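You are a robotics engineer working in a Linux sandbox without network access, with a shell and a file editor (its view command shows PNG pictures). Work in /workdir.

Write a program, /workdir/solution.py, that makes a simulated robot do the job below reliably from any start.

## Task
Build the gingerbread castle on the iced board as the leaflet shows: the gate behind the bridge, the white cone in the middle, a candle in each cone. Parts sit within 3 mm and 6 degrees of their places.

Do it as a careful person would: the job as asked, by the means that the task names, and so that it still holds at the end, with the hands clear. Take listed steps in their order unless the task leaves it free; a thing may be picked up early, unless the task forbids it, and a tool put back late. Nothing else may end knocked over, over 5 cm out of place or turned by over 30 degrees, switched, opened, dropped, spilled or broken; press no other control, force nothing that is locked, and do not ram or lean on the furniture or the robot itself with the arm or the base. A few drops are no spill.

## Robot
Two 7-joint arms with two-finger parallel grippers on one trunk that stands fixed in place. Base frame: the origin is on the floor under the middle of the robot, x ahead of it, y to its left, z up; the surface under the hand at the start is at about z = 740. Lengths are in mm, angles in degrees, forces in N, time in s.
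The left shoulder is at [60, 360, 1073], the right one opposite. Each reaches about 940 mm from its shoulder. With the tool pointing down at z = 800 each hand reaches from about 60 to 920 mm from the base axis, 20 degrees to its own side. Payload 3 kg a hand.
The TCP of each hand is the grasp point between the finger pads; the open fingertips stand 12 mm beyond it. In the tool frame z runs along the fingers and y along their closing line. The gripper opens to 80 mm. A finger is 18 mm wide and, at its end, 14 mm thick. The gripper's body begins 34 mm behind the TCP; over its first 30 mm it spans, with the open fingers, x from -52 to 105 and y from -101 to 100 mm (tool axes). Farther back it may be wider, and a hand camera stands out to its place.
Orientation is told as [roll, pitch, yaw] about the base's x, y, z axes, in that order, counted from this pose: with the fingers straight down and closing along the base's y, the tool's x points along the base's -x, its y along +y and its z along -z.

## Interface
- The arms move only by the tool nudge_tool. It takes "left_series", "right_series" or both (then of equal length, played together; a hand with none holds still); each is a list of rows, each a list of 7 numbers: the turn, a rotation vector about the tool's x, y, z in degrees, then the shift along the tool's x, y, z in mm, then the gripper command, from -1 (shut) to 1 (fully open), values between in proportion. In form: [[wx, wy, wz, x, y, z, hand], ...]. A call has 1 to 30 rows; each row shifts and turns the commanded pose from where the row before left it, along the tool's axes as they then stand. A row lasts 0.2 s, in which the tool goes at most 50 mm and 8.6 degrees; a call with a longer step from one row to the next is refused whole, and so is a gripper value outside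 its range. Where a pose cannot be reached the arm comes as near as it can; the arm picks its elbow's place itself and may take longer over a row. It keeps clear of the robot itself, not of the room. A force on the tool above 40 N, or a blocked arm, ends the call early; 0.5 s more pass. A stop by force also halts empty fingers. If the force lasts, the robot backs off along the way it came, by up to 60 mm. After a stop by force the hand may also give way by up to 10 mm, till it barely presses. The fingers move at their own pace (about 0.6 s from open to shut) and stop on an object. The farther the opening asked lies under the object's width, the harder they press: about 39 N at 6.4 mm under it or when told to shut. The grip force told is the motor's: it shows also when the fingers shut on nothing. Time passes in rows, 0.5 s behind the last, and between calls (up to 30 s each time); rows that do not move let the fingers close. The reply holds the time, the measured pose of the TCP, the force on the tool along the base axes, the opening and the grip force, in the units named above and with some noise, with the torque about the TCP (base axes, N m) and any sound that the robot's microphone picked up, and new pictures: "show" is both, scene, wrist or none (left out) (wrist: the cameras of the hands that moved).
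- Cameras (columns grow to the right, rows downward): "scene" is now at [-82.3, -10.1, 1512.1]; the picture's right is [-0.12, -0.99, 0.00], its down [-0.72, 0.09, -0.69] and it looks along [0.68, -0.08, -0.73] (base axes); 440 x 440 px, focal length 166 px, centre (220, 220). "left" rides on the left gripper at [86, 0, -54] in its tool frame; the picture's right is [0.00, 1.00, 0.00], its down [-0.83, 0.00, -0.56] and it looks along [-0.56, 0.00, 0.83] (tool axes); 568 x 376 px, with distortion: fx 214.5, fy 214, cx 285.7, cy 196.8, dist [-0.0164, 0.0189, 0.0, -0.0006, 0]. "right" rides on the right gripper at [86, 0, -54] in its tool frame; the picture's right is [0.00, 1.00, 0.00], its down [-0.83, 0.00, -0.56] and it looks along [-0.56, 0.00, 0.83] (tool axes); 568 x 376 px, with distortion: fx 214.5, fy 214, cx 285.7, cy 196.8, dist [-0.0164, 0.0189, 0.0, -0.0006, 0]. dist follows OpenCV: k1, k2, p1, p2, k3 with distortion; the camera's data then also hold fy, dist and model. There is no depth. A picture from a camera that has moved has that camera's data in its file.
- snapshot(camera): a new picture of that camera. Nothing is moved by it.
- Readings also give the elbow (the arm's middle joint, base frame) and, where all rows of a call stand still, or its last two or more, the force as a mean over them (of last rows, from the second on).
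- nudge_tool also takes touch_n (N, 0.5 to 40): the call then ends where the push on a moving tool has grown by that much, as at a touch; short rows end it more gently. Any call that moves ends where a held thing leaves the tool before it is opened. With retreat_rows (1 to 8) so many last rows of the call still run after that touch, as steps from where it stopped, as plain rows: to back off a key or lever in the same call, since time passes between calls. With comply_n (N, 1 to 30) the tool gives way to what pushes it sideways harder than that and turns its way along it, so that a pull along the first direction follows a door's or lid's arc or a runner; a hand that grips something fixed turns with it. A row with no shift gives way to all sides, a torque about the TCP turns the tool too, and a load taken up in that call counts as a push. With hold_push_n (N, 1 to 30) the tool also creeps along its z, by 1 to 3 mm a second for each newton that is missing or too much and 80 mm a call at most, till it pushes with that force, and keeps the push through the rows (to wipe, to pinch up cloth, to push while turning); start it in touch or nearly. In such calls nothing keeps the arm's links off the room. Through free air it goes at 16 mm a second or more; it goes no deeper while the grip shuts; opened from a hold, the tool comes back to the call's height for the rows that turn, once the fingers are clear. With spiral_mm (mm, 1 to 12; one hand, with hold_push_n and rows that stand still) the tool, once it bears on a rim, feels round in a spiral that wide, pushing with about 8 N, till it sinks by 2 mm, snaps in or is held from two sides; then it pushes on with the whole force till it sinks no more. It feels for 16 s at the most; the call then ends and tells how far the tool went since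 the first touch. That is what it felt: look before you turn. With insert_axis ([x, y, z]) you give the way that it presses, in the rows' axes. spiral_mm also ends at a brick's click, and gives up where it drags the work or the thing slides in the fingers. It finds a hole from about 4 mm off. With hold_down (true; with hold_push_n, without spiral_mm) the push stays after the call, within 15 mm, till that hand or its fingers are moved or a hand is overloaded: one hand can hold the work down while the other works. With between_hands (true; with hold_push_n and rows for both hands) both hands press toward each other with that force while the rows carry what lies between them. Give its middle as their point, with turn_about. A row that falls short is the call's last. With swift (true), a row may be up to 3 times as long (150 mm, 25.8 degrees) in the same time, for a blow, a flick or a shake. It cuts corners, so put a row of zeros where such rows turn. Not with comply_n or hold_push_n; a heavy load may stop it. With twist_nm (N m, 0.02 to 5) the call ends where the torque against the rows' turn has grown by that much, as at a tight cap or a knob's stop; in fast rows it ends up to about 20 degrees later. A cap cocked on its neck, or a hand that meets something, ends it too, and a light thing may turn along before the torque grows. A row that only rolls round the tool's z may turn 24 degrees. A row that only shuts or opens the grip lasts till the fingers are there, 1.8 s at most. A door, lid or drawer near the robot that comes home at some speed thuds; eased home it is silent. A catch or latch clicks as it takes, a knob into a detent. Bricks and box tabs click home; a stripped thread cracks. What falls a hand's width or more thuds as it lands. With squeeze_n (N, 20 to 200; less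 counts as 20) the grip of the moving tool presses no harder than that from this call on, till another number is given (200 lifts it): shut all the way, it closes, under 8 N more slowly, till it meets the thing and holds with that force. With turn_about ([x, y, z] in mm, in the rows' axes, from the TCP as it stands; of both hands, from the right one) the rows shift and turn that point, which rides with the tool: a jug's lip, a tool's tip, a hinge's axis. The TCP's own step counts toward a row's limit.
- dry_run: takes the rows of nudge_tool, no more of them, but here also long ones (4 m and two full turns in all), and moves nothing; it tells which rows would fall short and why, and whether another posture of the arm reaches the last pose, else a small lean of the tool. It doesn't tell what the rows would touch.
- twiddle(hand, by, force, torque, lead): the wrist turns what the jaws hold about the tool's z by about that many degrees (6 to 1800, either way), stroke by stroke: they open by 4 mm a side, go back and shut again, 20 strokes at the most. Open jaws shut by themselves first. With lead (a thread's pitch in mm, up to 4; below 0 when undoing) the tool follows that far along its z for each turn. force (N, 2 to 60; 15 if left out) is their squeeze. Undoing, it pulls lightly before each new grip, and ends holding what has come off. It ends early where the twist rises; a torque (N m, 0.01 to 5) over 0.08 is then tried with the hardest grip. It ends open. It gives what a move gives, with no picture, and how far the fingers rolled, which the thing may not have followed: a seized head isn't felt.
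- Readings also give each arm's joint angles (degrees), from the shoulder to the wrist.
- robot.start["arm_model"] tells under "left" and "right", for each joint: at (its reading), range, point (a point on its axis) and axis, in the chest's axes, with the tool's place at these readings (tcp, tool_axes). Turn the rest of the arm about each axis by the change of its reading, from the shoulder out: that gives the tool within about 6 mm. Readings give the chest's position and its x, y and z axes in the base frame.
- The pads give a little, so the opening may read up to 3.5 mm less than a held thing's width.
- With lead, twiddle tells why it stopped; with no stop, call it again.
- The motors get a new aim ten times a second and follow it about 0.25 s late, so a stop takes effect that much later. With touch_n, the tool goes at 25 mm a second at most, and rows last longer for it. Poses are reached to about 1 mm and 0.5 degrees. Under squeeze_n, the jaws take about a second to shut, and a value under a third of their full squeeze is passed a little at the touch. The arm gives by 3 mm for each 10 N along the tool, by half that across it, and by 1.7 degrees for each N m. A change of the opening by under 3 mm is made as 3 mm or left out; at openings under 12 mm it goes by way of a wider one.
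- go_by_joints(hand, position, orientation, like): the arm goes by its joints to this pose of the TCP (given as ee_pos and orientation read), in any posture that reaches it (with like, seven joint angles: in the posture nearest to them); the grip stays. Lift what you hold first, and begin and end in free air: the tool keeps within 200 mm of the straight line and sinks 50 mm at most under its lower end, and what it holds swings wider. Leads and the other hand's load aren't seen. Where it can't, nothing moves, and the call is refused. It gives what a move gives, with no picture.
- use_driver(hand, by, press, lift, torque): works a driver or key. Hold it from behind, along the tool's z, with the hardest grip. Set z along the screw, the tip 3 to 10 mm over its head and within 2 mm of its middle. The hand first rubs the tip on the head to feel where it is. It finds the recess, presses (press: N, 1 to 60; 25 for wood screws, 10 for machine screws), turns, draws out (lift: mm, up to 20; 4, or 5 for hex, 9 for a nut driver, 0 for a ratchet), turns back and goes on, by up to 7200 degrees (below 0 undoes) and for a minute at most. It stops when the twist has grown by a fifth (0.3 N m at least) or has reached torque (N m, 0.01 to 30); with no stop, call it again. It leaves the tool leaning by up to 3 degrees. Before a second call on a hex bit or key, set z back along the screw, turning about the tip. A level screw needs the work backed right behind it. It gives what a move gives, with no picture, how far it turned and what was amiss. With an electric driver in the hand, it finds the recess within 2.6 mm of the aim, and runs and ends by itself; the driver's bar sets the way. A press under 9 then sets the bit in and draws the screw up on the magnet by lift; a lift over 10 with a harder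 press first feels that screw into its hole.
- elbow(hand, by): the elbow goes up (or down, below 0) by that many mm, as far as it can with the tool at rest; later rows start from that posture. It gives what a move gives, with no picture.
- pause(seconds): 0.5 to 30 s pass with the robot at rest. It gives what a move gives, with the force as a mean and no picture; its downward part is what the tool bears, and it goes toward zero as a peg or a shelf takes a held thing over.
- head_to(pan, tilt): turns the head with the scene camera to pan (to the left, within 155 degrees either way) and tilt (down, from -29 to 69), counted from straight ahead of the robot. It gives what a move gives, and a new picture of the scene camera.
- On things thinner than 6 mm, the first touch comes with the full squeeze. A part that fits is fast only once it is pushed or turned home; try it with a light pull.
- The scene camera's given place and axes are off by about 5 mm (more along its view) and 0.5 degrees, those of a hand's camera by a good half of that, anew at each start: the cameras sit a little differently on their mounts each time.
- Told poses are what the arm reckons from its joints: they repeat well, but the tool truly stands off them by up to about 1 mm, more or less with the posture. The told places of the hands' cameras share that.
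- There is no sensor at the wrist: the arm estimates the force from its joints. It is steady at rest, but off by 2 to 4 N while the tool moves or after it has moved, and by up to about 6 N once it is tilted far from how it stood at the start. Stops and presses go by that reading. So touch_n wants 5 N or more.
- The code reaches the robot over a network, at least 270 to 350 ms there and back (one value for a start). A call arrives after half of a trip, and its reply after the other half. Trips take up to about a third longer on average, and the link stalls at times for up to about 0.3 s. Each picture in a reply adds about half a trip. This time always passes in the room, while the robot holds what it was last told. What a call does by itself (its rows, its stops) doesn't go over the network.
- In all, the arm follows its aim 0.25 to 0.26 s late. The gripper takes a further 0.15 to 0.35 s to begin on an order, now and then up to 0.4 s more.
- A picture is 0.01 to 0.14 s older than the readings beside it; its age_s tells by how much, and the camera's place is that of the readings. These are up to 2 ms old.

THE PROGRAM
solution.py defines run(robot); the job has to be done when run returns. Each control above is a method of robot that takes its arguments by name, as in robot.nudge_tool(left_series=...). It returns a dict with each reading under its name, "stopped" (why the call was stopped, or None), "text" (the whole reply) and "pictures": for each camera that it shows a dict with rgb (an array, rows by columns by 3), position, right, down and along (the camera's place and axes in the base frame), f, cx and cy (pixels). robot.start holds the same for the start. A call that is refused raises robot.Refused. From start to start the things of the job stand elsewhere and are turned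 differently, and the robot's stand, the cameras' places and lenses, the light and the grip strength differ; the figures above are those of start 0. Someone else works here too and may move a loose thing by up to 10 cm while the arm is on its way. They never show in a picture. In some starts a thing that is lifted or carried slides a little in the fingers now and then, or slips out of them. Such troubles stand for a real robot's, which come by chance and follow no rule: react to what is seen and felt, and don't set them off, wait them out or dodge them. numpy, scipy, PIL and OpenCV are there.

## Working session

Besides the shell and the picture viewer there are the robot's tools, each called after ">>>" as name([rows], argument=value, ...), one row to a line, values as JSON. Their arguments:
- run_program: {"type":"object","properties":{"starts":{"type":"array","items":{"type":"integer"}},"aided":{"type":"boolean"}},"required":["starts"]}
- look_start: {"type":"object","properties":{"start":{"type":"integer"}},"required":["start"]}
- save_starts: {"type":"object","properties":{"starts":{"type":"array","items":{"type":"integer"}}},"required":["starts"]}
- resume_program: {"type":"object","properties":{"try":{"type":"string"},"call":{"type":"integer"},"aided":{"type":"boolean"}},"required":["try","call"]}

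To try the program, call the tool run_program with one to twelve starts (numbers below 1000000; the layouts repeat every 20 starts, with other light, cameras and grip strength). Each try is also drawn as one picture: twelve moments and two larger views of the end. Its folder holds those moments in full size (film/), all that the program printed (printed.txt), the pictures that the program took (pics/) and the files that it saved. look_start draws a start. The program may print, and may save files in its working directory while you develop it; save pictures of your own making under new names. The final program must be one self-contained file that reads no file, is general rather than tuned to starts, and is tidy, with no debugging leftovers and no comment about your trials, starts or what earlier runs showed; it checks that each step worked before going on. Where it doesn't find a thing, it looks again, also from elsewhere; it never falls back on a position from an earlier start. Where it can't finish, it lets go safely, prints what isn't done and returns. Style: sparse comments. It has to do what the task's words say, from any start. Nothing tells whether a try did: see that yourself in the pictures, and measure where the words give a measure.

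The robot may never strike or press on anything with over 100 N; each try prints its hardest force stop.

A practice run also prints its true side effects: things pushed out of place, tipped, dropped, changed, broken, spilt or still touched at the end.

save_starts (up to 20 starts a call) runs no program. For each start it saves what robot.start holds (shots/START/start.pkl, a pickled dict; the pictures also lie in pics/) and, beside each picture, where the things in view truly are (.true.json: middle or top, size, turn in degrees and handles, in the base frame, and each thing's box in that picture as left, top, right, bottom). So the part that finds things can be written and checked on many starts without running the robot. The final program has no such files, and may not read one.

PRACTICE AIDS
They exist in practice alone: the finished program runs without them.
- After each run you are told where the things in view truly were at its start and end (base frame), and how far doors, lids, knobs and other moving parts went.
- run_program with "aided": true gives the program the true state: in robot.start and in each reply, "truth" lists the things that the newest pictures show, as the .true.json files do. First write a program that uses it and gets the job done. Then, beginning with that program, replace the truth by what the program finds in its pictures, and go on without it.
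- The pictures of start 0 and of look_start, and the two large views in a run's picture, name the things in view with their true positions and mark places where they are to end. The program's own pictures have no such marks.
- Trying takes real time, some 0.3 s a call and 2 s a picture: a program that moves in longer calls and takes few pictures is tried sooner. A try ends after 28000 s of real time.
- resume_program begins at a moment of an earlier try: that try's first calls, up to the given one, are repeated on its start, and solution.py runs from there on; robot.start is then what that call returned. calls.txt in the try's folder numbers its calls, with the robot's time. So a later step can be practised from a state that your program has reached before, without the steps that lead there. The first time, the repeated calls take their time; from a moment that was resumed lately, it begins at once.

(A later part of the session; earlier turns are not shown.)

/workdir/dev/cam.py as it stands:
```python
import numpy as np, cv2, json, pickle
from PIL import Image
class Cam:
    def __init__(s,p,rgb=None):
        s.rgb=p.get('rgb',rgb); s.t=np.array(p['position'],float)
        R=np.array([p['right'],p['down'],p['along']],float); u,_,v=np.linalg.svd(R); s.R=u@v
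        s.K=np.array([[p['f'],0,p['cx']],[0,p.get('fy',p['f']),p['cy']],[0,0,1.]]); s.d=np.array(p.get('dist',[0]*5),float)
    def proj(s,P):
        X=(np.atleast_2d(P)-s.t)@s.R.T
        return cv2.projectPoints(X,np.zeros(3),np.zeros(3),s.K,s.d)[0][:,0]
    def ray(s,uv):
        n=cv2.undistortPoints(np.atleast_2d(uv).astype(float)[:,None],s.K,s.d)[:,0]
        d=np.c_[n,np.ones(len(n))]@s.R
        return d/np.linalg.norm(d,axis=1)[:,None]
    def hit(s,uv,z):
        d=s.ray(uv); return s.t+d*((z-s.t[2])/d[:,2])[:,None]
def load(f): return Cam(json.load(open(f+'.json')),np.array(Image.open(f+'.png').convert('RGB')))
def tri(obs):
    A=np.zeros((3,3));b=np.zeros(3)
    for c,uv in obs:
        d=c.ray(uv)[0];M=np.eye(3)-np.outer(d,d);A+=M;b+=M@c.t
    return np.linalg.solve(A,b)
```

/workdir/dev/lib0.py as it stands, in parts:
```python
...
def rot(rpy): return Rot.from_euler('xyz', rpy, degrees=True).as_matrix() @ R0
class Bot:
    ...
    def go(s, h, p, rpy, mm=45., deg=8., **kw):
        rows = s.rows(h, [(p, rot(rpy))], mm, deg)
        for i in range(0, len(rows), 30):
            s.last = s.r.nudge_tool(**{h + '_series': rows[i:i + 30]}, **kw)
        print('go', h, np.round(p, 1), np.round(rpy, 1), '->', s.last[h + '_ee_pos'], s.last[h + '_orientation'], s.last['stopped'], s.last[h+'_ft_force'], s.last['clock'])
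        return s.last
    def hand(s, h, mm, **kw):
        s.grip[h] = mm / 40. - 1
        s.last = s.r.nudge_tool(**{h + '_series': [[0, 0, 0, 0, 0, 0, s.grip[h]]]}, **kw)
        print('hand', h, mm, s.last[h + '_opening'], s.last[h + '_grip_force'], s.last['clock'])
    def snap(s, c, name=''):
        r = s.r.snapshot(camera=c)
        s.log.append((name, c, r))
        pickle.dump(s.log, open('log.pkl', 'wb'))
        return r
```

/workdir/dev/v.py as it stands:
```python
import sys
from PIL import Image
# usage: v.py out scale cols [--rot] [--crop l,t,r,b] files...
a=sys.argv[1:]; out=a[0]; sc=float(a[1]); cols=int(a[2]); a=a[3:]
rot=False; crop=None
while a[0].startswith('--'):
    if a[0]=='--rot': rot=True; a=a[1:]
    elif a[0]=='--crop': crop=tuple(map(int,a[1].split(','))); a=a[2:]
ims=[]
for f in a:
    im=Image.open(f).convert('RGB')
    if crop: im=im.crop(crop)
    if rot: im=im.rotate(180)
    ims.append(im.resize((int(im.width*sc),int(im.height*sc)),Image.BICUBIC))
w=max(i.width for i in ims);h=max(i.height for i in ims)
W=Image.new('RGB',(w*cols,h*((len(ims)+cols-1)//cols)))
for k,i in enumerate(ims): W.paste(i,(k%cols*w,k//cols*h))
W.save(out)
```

View /workdir/runs/003_start0/film.png

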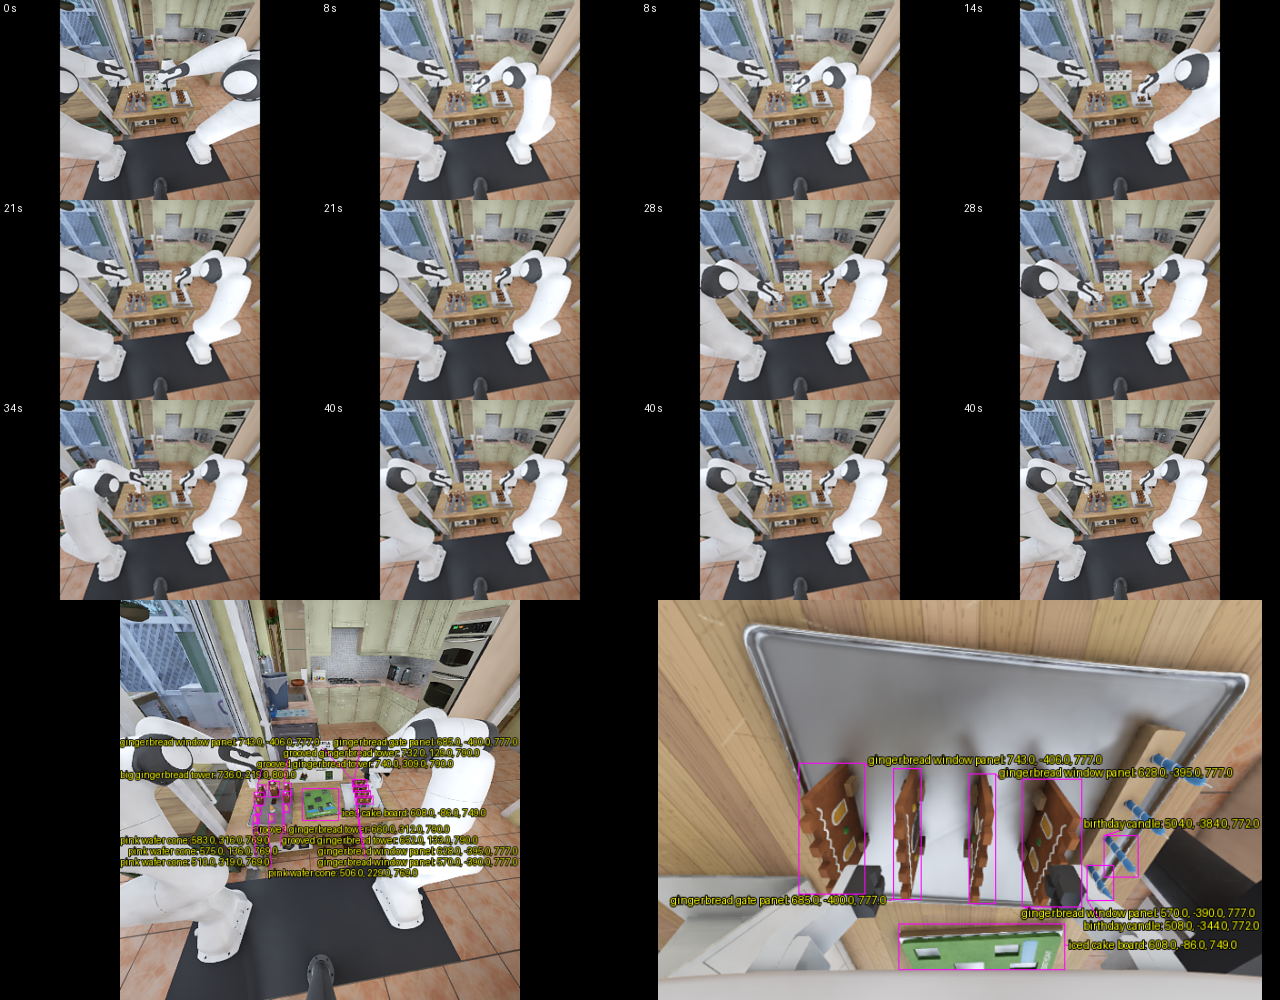

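```bash
cd /workdir; cat > dev/e2.py <<'E'
def run(robot):
    b = Bot(robot)
    def cam_at(h, c, rpy):
        R = rot(rpy); return b.go(h, np.array(c) - R @ [86, 0, -54], rpy)
    n = np.array([-0.855, 0.04, 0.518]); u = np.array([0.518, -0.024, 0.855]); v = np.array([0.047, 1, 0]); o = np.array([835, -95, 739.])
    for a, c in [(215, 100), (215, 0), (215, -130), (130, 150), (130, 0), (45, 100), (45, -100)]:
        cam_at('right', o + u * (a + 10) + v * c + n * 128, [0, -25, -2.7]); b.snap('right', 'leaf')
    b.go('right', [620, -86, 950], [0, 0, 0])
    ctr = np.array([608, -86, 758.])
    for yaw, pitch, d in [(0, 0, 190), (0, 25, 190), (60, 10, 190), (100, 0, 190), (-60, 10, 200), (-100, 0, 200), (0, 10, 260)]:
        R = rot([0, pitch, yaw]); al = R @ [-0.56, 0, 0.83]
        cam_at('right', ctr - al * d + [0, 0, 10], [0, pitch, yaw]); b.snap('right', 'cal')
    b.go('right', [520, -100, 1000], [0, 0, 0])
    b.go('left', [520, 170, 1000], [0, 0, 0])
    b.go('left', [520, 110, 1020], [0, -45, -90]); b.snap('left', 'hand')
    b.go('right', [520, -100, 1000], [0, 0, -90]); b.snap('left', 'hand')
    b.hand('right', 10); b.snap('left', 'hand'); b.snap('right', 'hand')
    b.go('right', [520, -100, 1000], [0, 0, -45]); b.snap('left', 'hand')
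    b.go('left', [520, 200, 1000], [0, 0, 0])
    b.go('right', [520, -350, 1000], [0, 0, 0])
    for yaw, pitch, d in [(0, 0, 190), (0, 25, 190), (-60, 10, 190), (-100, 0, 190), (40, 10, 200), (-30, 10, 260)]:
        R = rot([0, pitch, yaw]); al = R @ [-0.56, 0, 0.83]
        cam_at('left', ctr - al * d + [0, 0, 10], [0, pitch, yaw]); b.snap('left', 'cal')
E
sed -i 's/s.log.append((name, c, r))/s.log.append((name, c, r, s.last))/' dev/lib0.py
cat dev/lib0.py dev/e2.py > solution.py
```

```text
(no output)
```

>>> run_program(starts=[0], aided=true)

```text
start 0: the program ran to its end; ended at 82 s after 54 calls; force stops 0; side effects: none; picture: runs/004_start0/film.png
truly, at the start (base frame, mm): iced cake board middle [608.0, -86.0, 749.0], turned -85.0 degrees; big gingerbread tower middle [736.0, 219.0, 800.0], turned -93.0 degrees; grooved gingerbread tower middle [740.0, 309.0, 790.0], turned -93.0 degrees; grooved gingerbread tower middle [732.0, 129.0, 790.0], turned -93.0 degrees; grooved gingerbread tower middle [660.0, 312.0, 790.0], turned -3.0 degrees; grooved gingerbread tower middle [652.0, 133.0, 790.0], turned 87.0 degrees; gingerbread gate panel middle [685.0, -400.0, 777.0], turned -95.0 degrees; gingerbread window panel middle [743.0, -406.0, 777.0], turned -95.0 degrees; gingerbread window panel middle [628.0, -395.0, 777.0], turned -95.0 degrees; gingerbread window panel middle [570.0, -390.0, 777.0], turned -95.0 degrees; pink wafer cone middle [583.0, 316.0, 769.0], turned -93.0 degrees; birthday candle middle [512.0, -304.0, 772.0], turned -95.0 degrees; pink wafer cone middle [575.0, 136.0, 769.0], turned -93.0 degrees; birthday candle middle [508.0, -344.0, 772.0], turned -95.0 degrees; pink wafer cone middle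 [510.0, 319.0, 769.0], turned -93.0 degrees; birthday candle middle [504.0, -384.0, 772.0], turned -95.0 degrees
truly, at the end (base frame, mm): iced cake board middle [608.0, -86.0, 749.0], turned -85.0 degrees; big gingerbread tower middle [736.0, 219.0, 800.0], turned -93.0 degrees; grooved gingerbread tower middle [740.0, 309.0, 790.0], turned -93.0 degrees; grooved gingerbread tower middle [732.0, 129.0, 790.0], turned -93.0 degrees; grooved gingerbread tower middle [660.0, 312.0, 790.0], turned -3.0 degrees; grooved gingerbread tower middle [652.0, 133.0, 790.0], turned 87.0 degrees; gingerbread gate panel middle [685.0, -400.0, 777.0], turned -95.0 degrees; gingerbread window panel middle [743.0, -406.0, 777.0], turned -95.0 degrees; gingerbread window panel middle [628.0, -395.0, 777.0], turned -95.0 degrees; gingerbread window panel middle [570.0, -390.0, 777.0], turned -95.0 degrees; pink wafer cone middle [583.0, 316.0, 769.0], turned -93.0 degrees; birthday candle middle [512.0, -304.0, 772.0], turned -95.0 degrees; pink wafer cone middle [575.0, 136.0, 769.0], turned -93.0 degrees; birthday candle middle [508.0, -344.0, 772.0], turned -95.0 degrees; pink wafer cone middle [510.0, 319.0, 769.0], turned -93.0 degrees; birthday candle middle [504.0, -384.0, 772.0], turned -95.0 degrees
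] [-0.2, -25.2, -2.4] None [-0.1, 0.6, -1.1] 13.5
go right [ 850.  -195.9  839.7] [  0.  -25.   -2.7] -> [850.0, -197.2, 839.8] [0.1, -24.9, -2.7] None [-0.5, -0.6, 0.1] 16.2
go right [620 -86 950] [0 0 0] -> [619.9, -84.5, 949.3] [-0.1, 0.1, -0.1] None [0.9, 1.0, 0.1] 19.7
go right [587.6 -86.  871.7] [0 0 0] -> [587.7, -85.7, 872.5] [0.0, 0.0, -0.1] None [-0.7, 1.1, 0.1] 21.0
go right [633.3 -86.  870.6] [ 0 25  0] -> [633.3, -86.4, 870.4] [0.0, 25.1, 0.1] None [0.1, 0.9, -0.3] 23.0
go right [607.  -87.8 873.7] [ 0 10 60] -> [607.1, -87.7, 873.8] [0.0, 9.8, 60.3] None [1.2, 0.9, 0.4] 25.9
go right [ 611.5 -106.1  871.7] [  0   0 100] -> [611.9, -106.7, 871.2] [0.1, 0.2, 99.8] None [0.1, 1.0, 0.7] 28.4
go right [604.9 -80.7 882.8] [  0  10 -60] -> [604.9, -80.7, 883.2] [0.3, 9.9, -60.1] None [0.9, 0.9, 0.7] 33.8
go right [612.5 -60.4 880. ] [   0    0 -100] -> [612.3, -60.3, 880.8] [-0.3, 0.4, -100.1] None [0.7, 0.4, -0.8] 36.3
go right [577.4 -86.  937.7] [ 0 10  0] -> [577.1, -85.3, 937.6] [-0.2, 9.8, 0.5] None [0.2, 1.0, -0.1] 40.2
go right [ 520 -100 1000] [0 0 0] -> [519.8, -100.5, 999.6] [-0.2, -0.1, -0.2] None [0.1, 1.2, -0.3] 42.1
go left [ 520  170 1000] [0 0 0] -> [519.9, 170.0, 1000.3] [0.1, 0.0, 0.0] None [0.2, 0.9, 0.0] 43.7
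go left [ 520  110 1020] [  0 -45 -90] -> [520.2, 110.7, 1019.6] [0.0, -45.1, -89.9] None [-0.8, 1.0, -0.5] 47.1
go right [ 520 -100 1000] [  0   0 -90] -> [520.4, -100.0, 999.9] [-0.2, 0.2, -90.1] None [0.2, 1.0, 0.2] 50.8
hand right 10 9.4 0.1 53.2
go right [ 520 -100 1000] [  0   0 -45] -> [519.7, -99.8, 999.6] [0.1, 0.1, -44.9] None [-0.2, 0.3, -0.4] 56.1
go left [ 520  200 1000] [0 0 0] -> [519.4, 199.6, 1000.2] [0.3, -0.4, 0.4] None [-0.6, -0.7, 0.3] 60.0
go right [ 520 -350 1000] [0 0 0] -> [520.3, -350.2, 1000.1] [0.0, -0.1, 0.4] None [0.2, 0.5, -0.2] 62.3
go left [587.6 -86.  871.7] [0 0 0] -> [586.3, -86.3, 872.4] [-0.3, 0.2, -0.2] None [-1.6, 0.2, 0.5] 64.7
go left [633.3 -86.  870.6] [ 0 25  0] -> [632.0, -86.4, 870.6] [0.0, 25.2, 0.0] None [-0.6, 1.4, -0.1] 67.1
go left [607.  -84.2 873.7] [  0  10 -60] -> [607.8, -84.2, 874.0] [0.3, 10.0, -60.4] None [-0.6, 0.4, -0.5] 70.1
go left [611.5 -65.9 871.7] [   0    0 -100] -> [611.7, -65.8, 871.6] [-0.2, -0.2, -99.6] None [-0.4, -0.5, 0.2] 72.7
go left [603.3 -90.  882.8] [ 0 10 40] -> [603.2, -90.2, 882.6] [0.3, 9.9, 40.2] None [-0.7, -0.1, 0.7] 77.8
go left [581.5 -70.7 937.7] [  0  10 -30] -> [581.6, -70.2, 937.3] [-0.4, 9.5, -30.3] None [-0.8, 0.5, -1.6] 80.9
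```

```bash
cd /workdir; P=runs/004_start0/pics; ls $P/*.png | tr '\n' ' '; F=($(ls $P/*.png | grep -v 000_)); python3 dev/v.py dev/a.png 2.2 3 --rot --crop 140,70,430,280 ${F[@]:0:7}
```

```text
runs/004_start0/pics/000_left.png runs/004_start0/pics/000_right.png runs/004_start0/pics/000_scene.png runs/004_start0/pics/002_right.png runs/004_start0/pics/004_right.png runs/004_start0/pics/007_right.png runs/004_start0/pics/009_right.png runs/004_start0/pics/011_right.png runs/004_start0/pics/014_right.png runs/004_start0/pics/016_right.png runs/004_start0/pics/020_right.png runs/004_start0/pics/022_right.png runs/004_start0/pics/025_right.png runs/004_start0/pics/027_right.png runs/004_start0/pics/030_right.png runs/004_start0/pics/032_right.png runs/004_start0/pics/035_right.png runs/004_start0/pics/040_left.png runs/004_start0/pics/042_left.png runs/004_start0/pics/045_left.png runs/004_start0/pics/046_right.png runs/004_start0/pics/048_left.png runs/004_start0/pics/053_left.png runs/004_start0/pics/056_left.png runs/004_start0/pics/059_left.png runs/004_start0/pics/061_left.png runs/004_start0/pics/064_left.png runs/004_start0/pics/066_left.png 
```

View /workdir/dev/a.png

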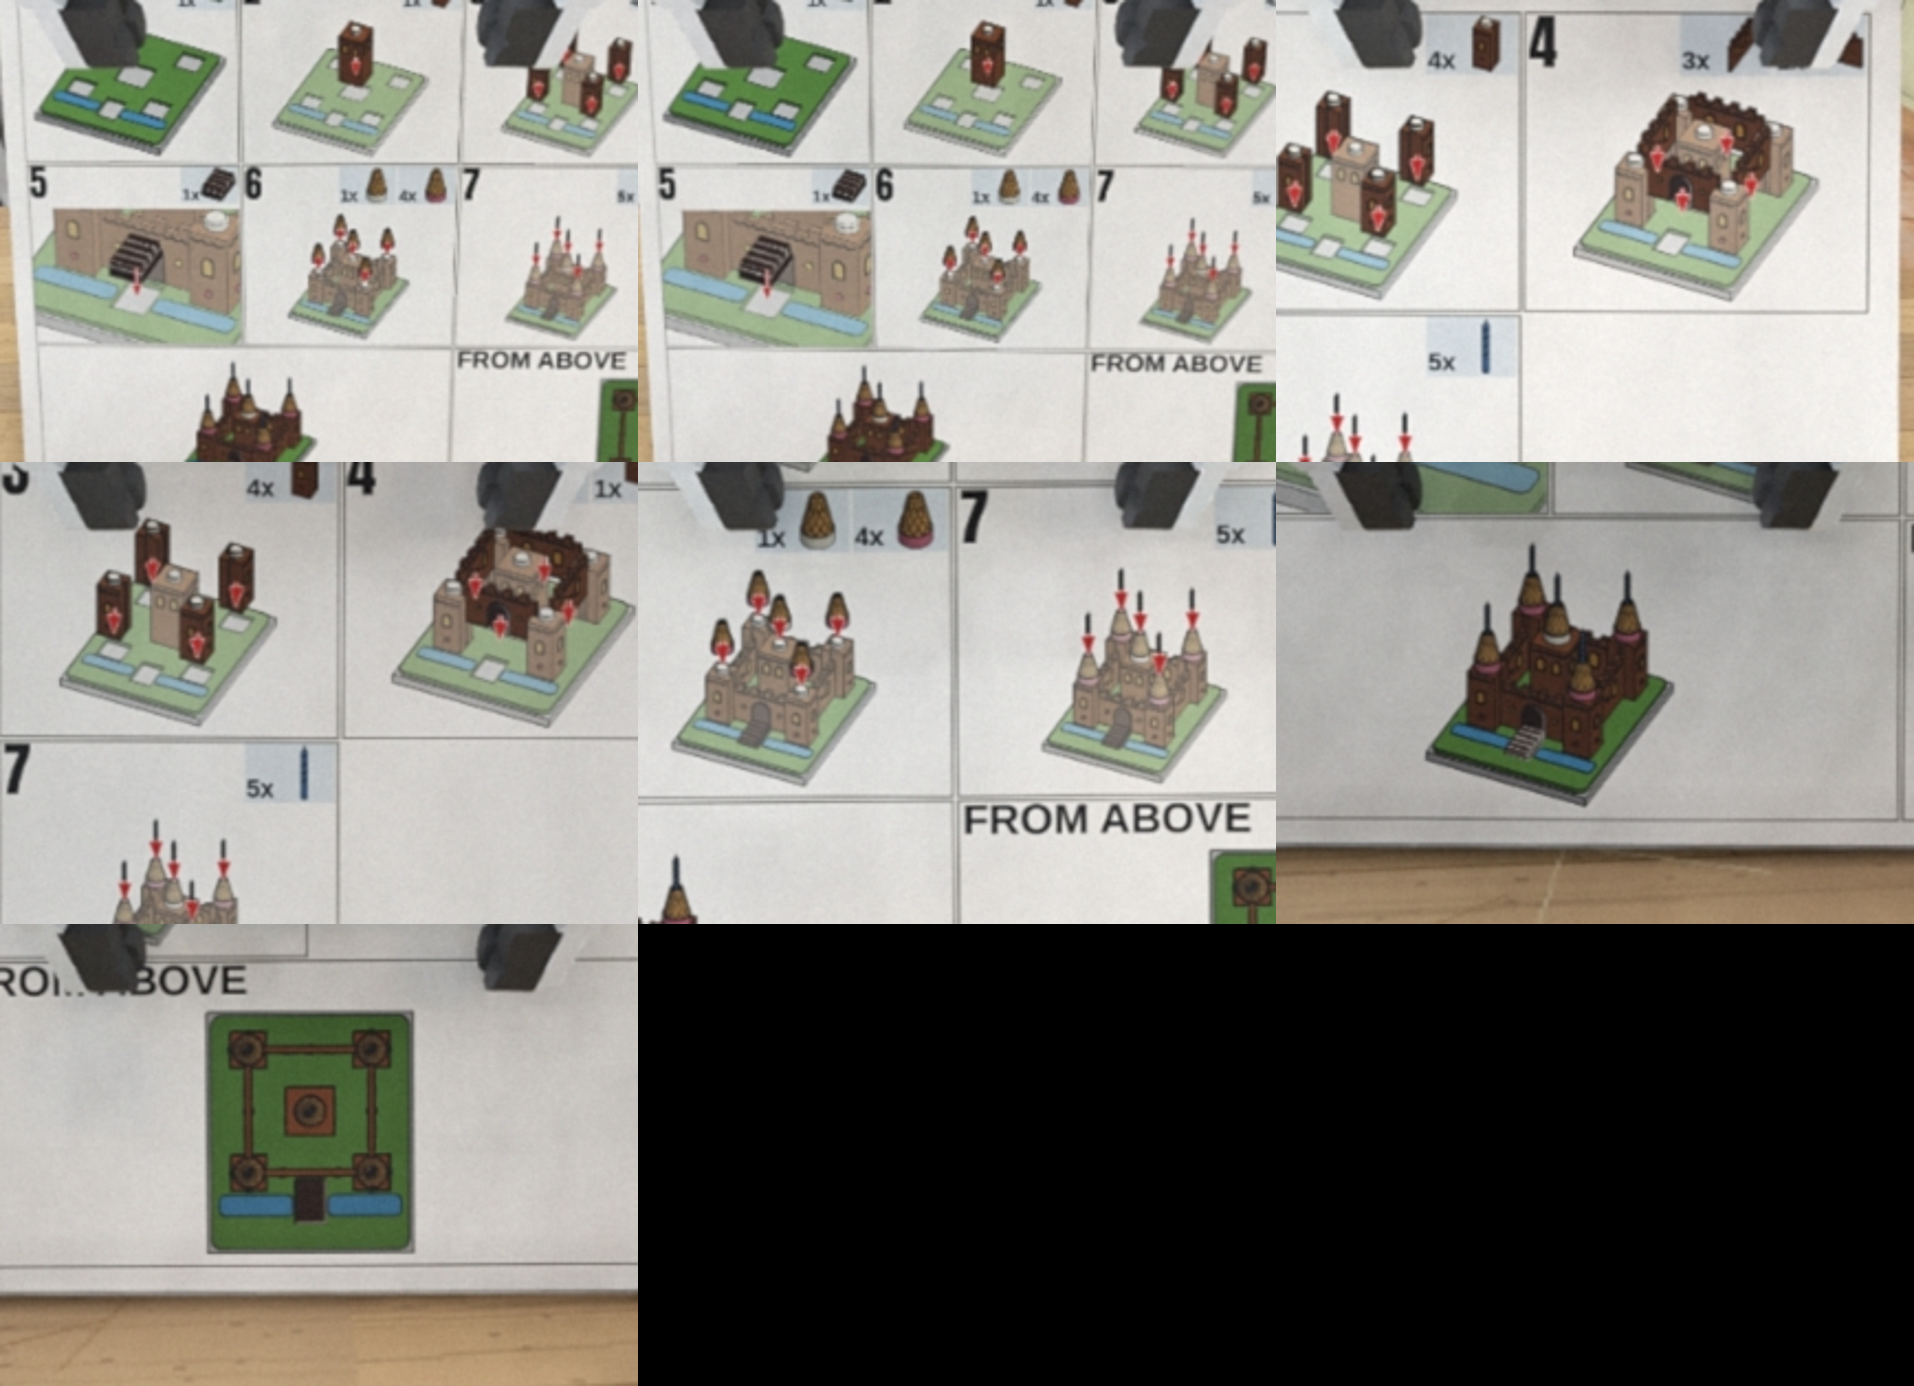

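```bash
cd /workdir; head -7 runs/004_start0/printed.txt; P=runs/004_start0/pics; python3 dev/v.py dev/a.png 1.7 2 --rot $P/040_left.png $P/042_left.png $P/045_left.png $P/046_right.png; cd dev; python3 - <<'E'
import pickle,numpy as np
from lib0 import *
L=pickle.load(open('../runs/004_start0/log.pkl','rb'))
for n,c,r,last in L:
    p=r['pictures'][c]; R=rot(last[c+'_orientation']); t=np.array(last[c+'_ee_pos'])
    print(n,c,np.round(R.T@(p['position']-t),1),np.round(R.T@p['along'],4),np.round(R.T@p['right'],4),p['age_s'],last[c+'_joint angles'])
print(L[0][3]['text'])
E
```

```text
go right [947.5  -0.  985.1] [  0.  -25.   -2.7] -> [854.3, -29.8, 995.1] [0.0, -19.7, -2.2] None [0.3, 0.8, -0.4] 2.8
go right [ 942.8 -100.   985.1] [  0.  -25.   -2.7] -> [856.7, -33.1, 993.8] [0.0, -19.8, -2.2] None [0.9, 0.0, -0.3] 4.6
go right [ 936.7 -230.   985.1] [  0.  -25.   -2.7] -> [930.5, -220.6, 986.2] [-0.2, -24.9, -2.4] None [0.0, 1.1, 0.0] 7.4
go right [905.8  52.  912.4] [  0.  -25.   -2.7] -> [925.9, -191.8, 977.7] [-0.2, -24.9, -2.4] None [-0.5, 0.1, -0.5] 8.9
go right [898.7 -98.  912.4] [  0.  -25.   -2.7] -> [899.4, -97.3, 913.7] [0.2, -25.0, -3.1] None [-0.1, 1.1, 0.8] 10.8
go right [859.4   4.1 839.7] [  0.  -25.   -2.7] -> [859.9, -5.4, 845.1] [-0.2, -25.2, -2.4] None [-0.1, 0.6, -1.1] 13.5
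go right [ 850.  -195.9  839.7] [  0.  -25.   -2.7] -> [850.0, -197.2, 839.8] [0.1, -24.9, -2.7] None [-0.5, -0.6, 0.1] 16.2
leaf right [ 86.2  -1.2 -54.5] [-5.618e-01  6.000e-04  8.273e-01] [1.3e-03 1.0e+00 2.0e-04] 0.089 [24.0, 66.3, 0.9, 30.1, -10.4, 66.2, 29.2]
leaf right [ 86.3  -1.  -54.9] [-0.5619  0.0022  0.8272] [ 0.0019  1.0001 -0.0012] 0.073 [23.9, 69.8, 0.4, 23.8, -9.7, 68.7, 28.3]
leaf right [ 85.7  -0.5 -55.5] [-0.5612  0.0015  0.8277] [ 1.3000e-03  1.0001e+00 -1.0000e-03] 0.091 [9.8, 69.8, 0.9, 27.4, -7.2, 58.7, 14.8]
leaf right [ 86.1  -1.3 -55.3] [-0.5607  0.0011  0.8281] [ 7.e-04  1.e+00 -7.e-04] 0.079 [12.7, 70.3, -2.3, 27.8, -5.1, 58.0, 16.7]
leaf right [ 86.2  -1.3 -54. ] [-0.5593  0.0011  0.829 ] [ 9.e-04  1.e+00 -8.e-04] 0.086 [21.4, 70.9, -7.3, 35.9, -3.5, 50.2, 25.3]
leaf right [ 85.   -2.1 -55.1] [-5.611e-01 -1.000e-04  8.278e-01] [5.e-04 1.e+00 4.e-04] 0.074 [28.5, 80.5, -9.6, 28.2, -4.4, 49.8, 33.5]
leaf right [ 85.8  -0.6 -54.9] [-0.5607 -0.0011  0.8281] [-0.0018  1.0001  0.    ] 0.089 [19.2, 54.4, -9.2, 78.7, 0.2, 23.4, 17.9]
cal right [ 86.3  -1.1 -54.7] [-5.599e-01  2.000e-04  8.286e-01] [0.002  1.     0.0012] 0.077 [30.7, 23.9, -3.2, 117.6, 2.1, 38.6, 26.2]
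cal right [ 86.2  -1.4 -54.1] [-5.622e-01  2.000e-04  8.270e-01] [1.5e-03 1.0e+00 8.0e-04] 0.07 [22.6, 42.7, 0.2, 82.9, 9.5, 77.9, 18.7]
cal right [ 87.4  -0.6 -54.6] [-0.5619  0.0009  0.8272] [-8.0e-04  1.0e+00 -1.7e-03] 0.071 [24.1, 29.4, 3.8, 106.3, -8.9, 52.9, -26.8]
cal right [ 87.    0.2 -54.7] [-5.628e-01 -2.000e-04  8.266e-01] [-1.8000e-03  1.0001e+00 -1.0000e-03] 0.089 [12.4, 26.3, 12.6, 114.6, -8.9, 40.1, -69.2]
cal right [ 85.7  -0.7 -55. ] [-5.621e-01  7.000e-04  8.271e-01] [0.0051 1.     0.0027] 0.088 [32.2, 25.7, -7.2, 112.6, 19.0, 43.9, 71.8]
cal right [ 85.1  -0.2 -54.5] [-0.5634  0.0028  0.8262] [6.e-03 1.e+00 6.e-04] 0.084 [47.8, 29.4, -20.7, 109.4, 15.2, 43.8, 118.6]
cal right [ 85.5  -1.5 -55.1] [-0.5607 -0.0011  0.8281] [-5.0000e-04  1.0001e+00  1.1000e-03] 0.067 [30.8, 19.9, -4.2, 110.6, 6.6, 58.6, 22.3]
hand left [ 86.6  -0.  -54.7] [-5.632e-01 -4.000e-04  8.264e-01] [6.e-04 1.e+00 8.e-04] 0.079 [25.0, -3.3, -6.2, 136.3, 61.4, 49.4, -114.4]
hand left [ 86.7  -0.4 -54. ] [-0.563   0.002   0.8265] [ 2.5e-03  1.0e+00 -8.0e-04] 0.084 [25.0, -3.4, -6.2, 136.3, 61.3, 49.4, -114.4]
hand left [ 86.8  -0.4 -54.1] [-0.563   0.002   0.8265] [ 2.5e-03  1.0e+00 -8.0e-04] 0.1 [25.0, -3.4, -6.2, 136.3, 61.3, 49.4, -114.4]
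hand right [ 85.2   0.4 -54.7] [-5.629e-01  4.000e-04  8.265e-01] [1.7e-03 1.0e+00 7.0e-04] 0.087 [33.6, 1.7, -4.3, 127.6, 0.5, 50.7, 118.9]
hand left [ 86.7  -0.5 -54.2] [-0.563   0.0021  0.8265] [ 2.5e-03  1.0e+00 -9.0e-04] 0.08 [25.0, -3.4, -6.2, 136.3, 61.3, 49.4, -114.4]
cal left [ 87.9   0.6 -53.5] [-5.603e-01  7.000e-04  8.283e-01] [1.5e-03 1.0e+00 1.0e-04] 0.075 [28.9, 38.8, 13.3, 93.2, -10.5, 49.2, 46.1]
cal left [ 85.7   0.4 -53.5] [-5.616e-01  7.000e-04  8.275e-01] [ 0.0013  1.     -0.    ] 0.101 [27.3, 68.0, 16.8, 39.6, -0.8, 94.1, 36.7]
cal left [ 86.4  -0.5 -53.5] [-0.5605 -0.0009  0.8282] [0.0047 1.     0.0042] 0.091 [25.7, 48.2, 20.0, 76.3, -19.9, 68.4, -10.7]
cal left [ 86.5  -0.8 -53.7] [-5.633e-01  2.000e-04  8.263e-01] [0.0026 1.     0.0015] 0.082 [14.3, 43.3, 28.5, 90.5, -24.0, 52.4, -48.6]
cal left [ 86.2   0.9 -53.4] [-0.5604 -0.0009  0.8283] [-1.8e-03  1.0e+00 -1.0e-04] 0.073 [31.5, 41.4, 7.8, 86.0, 5.5, 55.4, 74.4]
cal left [ 87.1  -0.5 -53.4] [-0.5614  0.0018  0.8276] [4.200e-03 9.999e-01 8.000e-04] 0.1 [24.2, 37.1, 19.1, 85.2, -10.0, 69.0, 14.6]
clock: 2.8
left_ee_pos: [596.9, 305.5, 1024.2]
left_orientation: [0.0, 0.0, 0.0]
left_ft_force: [-1.0, 0.1, -0.3]
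left_ft_torque: [0.01, -0.01, -0.24]
left_opening: 79.9
left_grip_force: 0.0
left_joint angles: [5.6, 1.5, 0.2, 123.9, 0.0, 54.6, 5.8]
left_elbow: [150.0, 350.8, 1387.0]
right_ee_pos: [854.3, -29.8, 995.1]
right_orientation: [0.0, -19.7, -2.2]
right_ft_force: [0.3, 0.8, -0.4]
right_ft_torque: [-0.16, -0.04, 0.04]
right_opening: 79.9
right_grip_force: 0.0
right_joint angles: [24.0, 66.3, 0.9, 30.1, -10.4, 66.2, 29.2]
right_elbow: [354.0, -228.0, 1124.9]
right hand out of reach, approached as far as the arm can: row 9 (row 9: the arm is stretched; short by 14.0 mm and 1.0 degrees)
right joints allow a turn about the tool's z of: [90.0, -240.0]
chest position: [0.1, -0.0, 1073.1]
chest axes: [[1.0, 0.0, -0.0001], [0.0, 1.0, 0.0], [0.0001, 0.0, 1.0]]
head pan, tilt: [-7.1, 46.7]
```

View /workdir/dev/a.png

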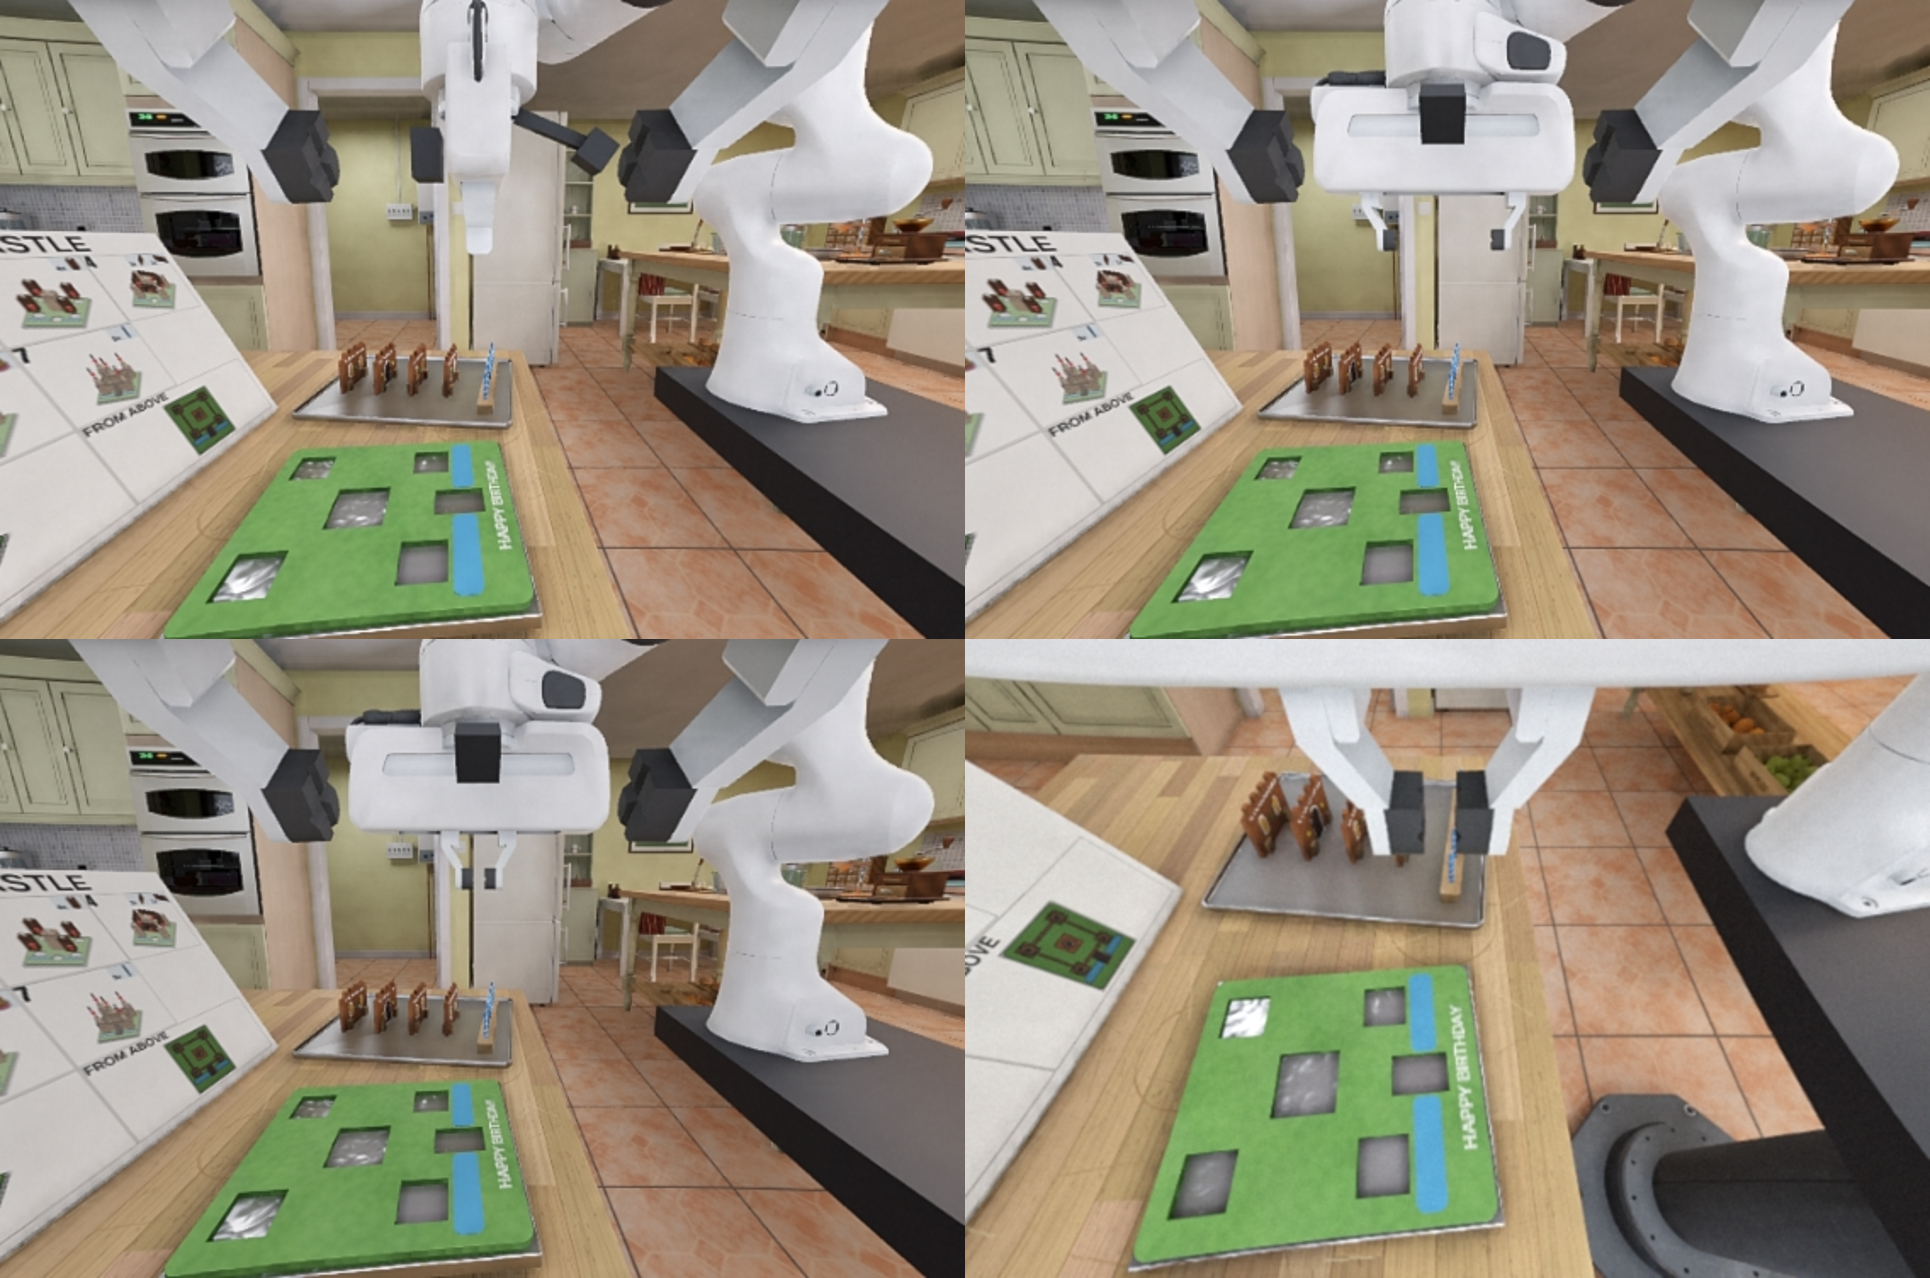

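```bash
cd /workdir
cd dev; cat >> cam.py <<'E'
def ortho(c,o,ex,ey,xr,yr,s=4):
    xs=np.arange(xr[0],xr[1],1/s)+.5/s; ys=np.arange(yr[1],yr[0],-1/s)-.5/s
    X,Y=np.meshgrid(xs,ys); P=np.array(o,float)+X[...,None]*np.array(ex)+Y[...,None]*np.array(ey)
    uv=c.proj(P.reshape(-1,3)).reshape(*X.shape,2).astype(np.float32)
    im=cv2.remap(c.rgb,uv[...,0],uv[...,1],cv2.INTER_CUBIC)
    return im
def grid(im,xr,yr,s=4,step=10,lab=20):
    im=im.copy();ov=im.copy()
    for x in range(int(np.ceil(xr[0]/step))*step,int(xr[1])+1,step):
        u=int((x-xr[0])*s);cv2.line(ov,(u,0),(u,im.shape[0]),(0,0,255) if x else (255,0,0),1)
    for y in range(int(np.ceil(yr[0]/step))*step,int(yr[1])+1,step):
        v=int((yr[1]-y)*s);cv2.line(ov,(0,v),(im.shape[1],v),(0,0,255) if y else (255,0,0),1)
    im=cv2.addWeighted(im,.7,ov,.3,0)
    for x in range(int(np.ceil(xr[0]/lab))*lab,int(xr[1])+1,lab): cv2.putText(im,str(x),(int((x-xr[0])*s),12),0,.4,(255,255,0))
    for y in range(int(np.ceil(yr[0]/lab))*lab,int(yr[1])+1,lab): cv2.putText(im,str(y),(0,int((yr[1]-y)*s)),0,.4,(255,255,0))
    return im
def cs(a): a=np.radians(a); return np.array([np.cos(a),np.sin(a),0.]),np.array([-np.sin(a),np.cos(a),0.])
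E
python3 - <<'E'
from cam import *
P='../runs/004_start0/pics/'
ex,ey=cs(-85)
ims=[grid(ortho(load(P+f),[608,-86,758],ex,ey,(-115,115),(-130,130)),(-115,115),(-130,130)) for f in ['022_right','056_left']]
Image.fromarray(np.hstack(ims)).save('a.png')
E
```

```text
(no output)
```

View /workdir/dev/a.png

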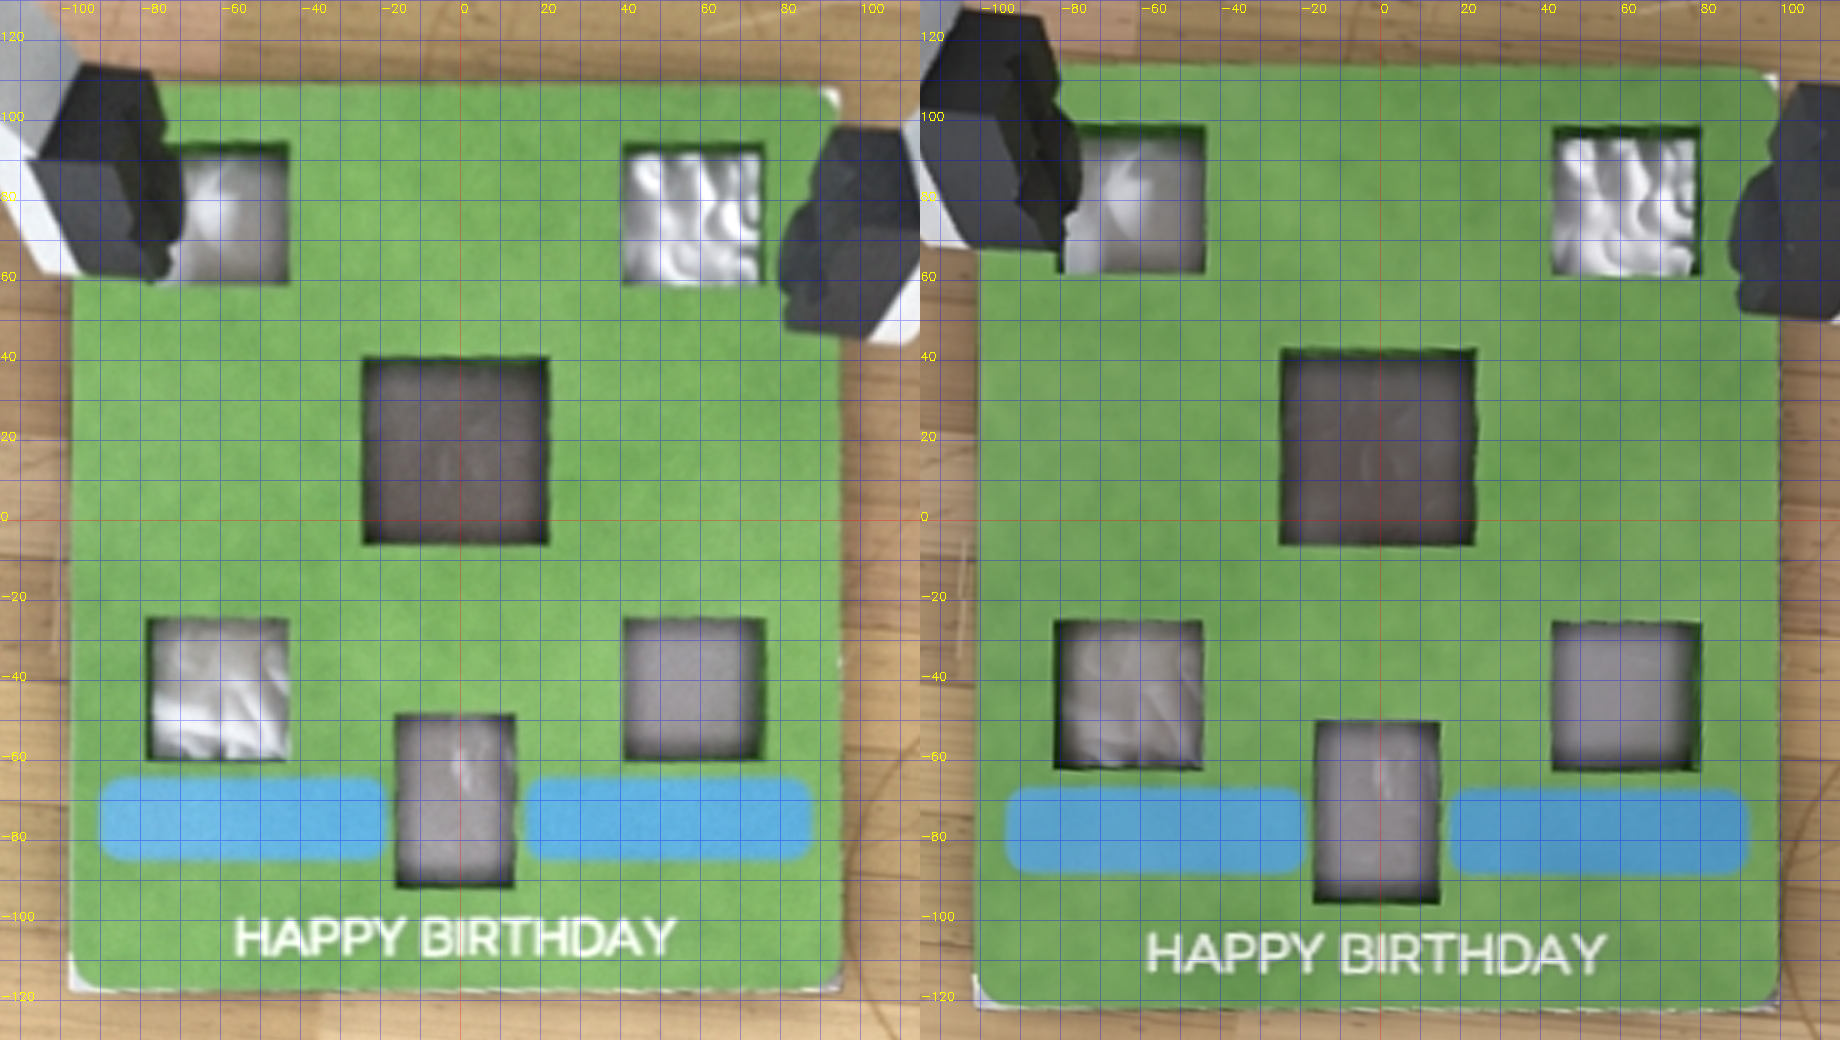

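```bash
cd /workdir; python3 - <<'E'
from PIL import Image
W=Image.new('RGB',(5*390,4*300))
for s in range(20):
    c='left' if s%2==0 else 'right'
    im=Image.open(f'shots/{s}/pics/000_{c}.png').rotate(180).crop((90,76,480,376))
    W.paste(im,(s%5*390,s//5*300))
W.save('dev/a.png')
E
```

```text
(no output)
```

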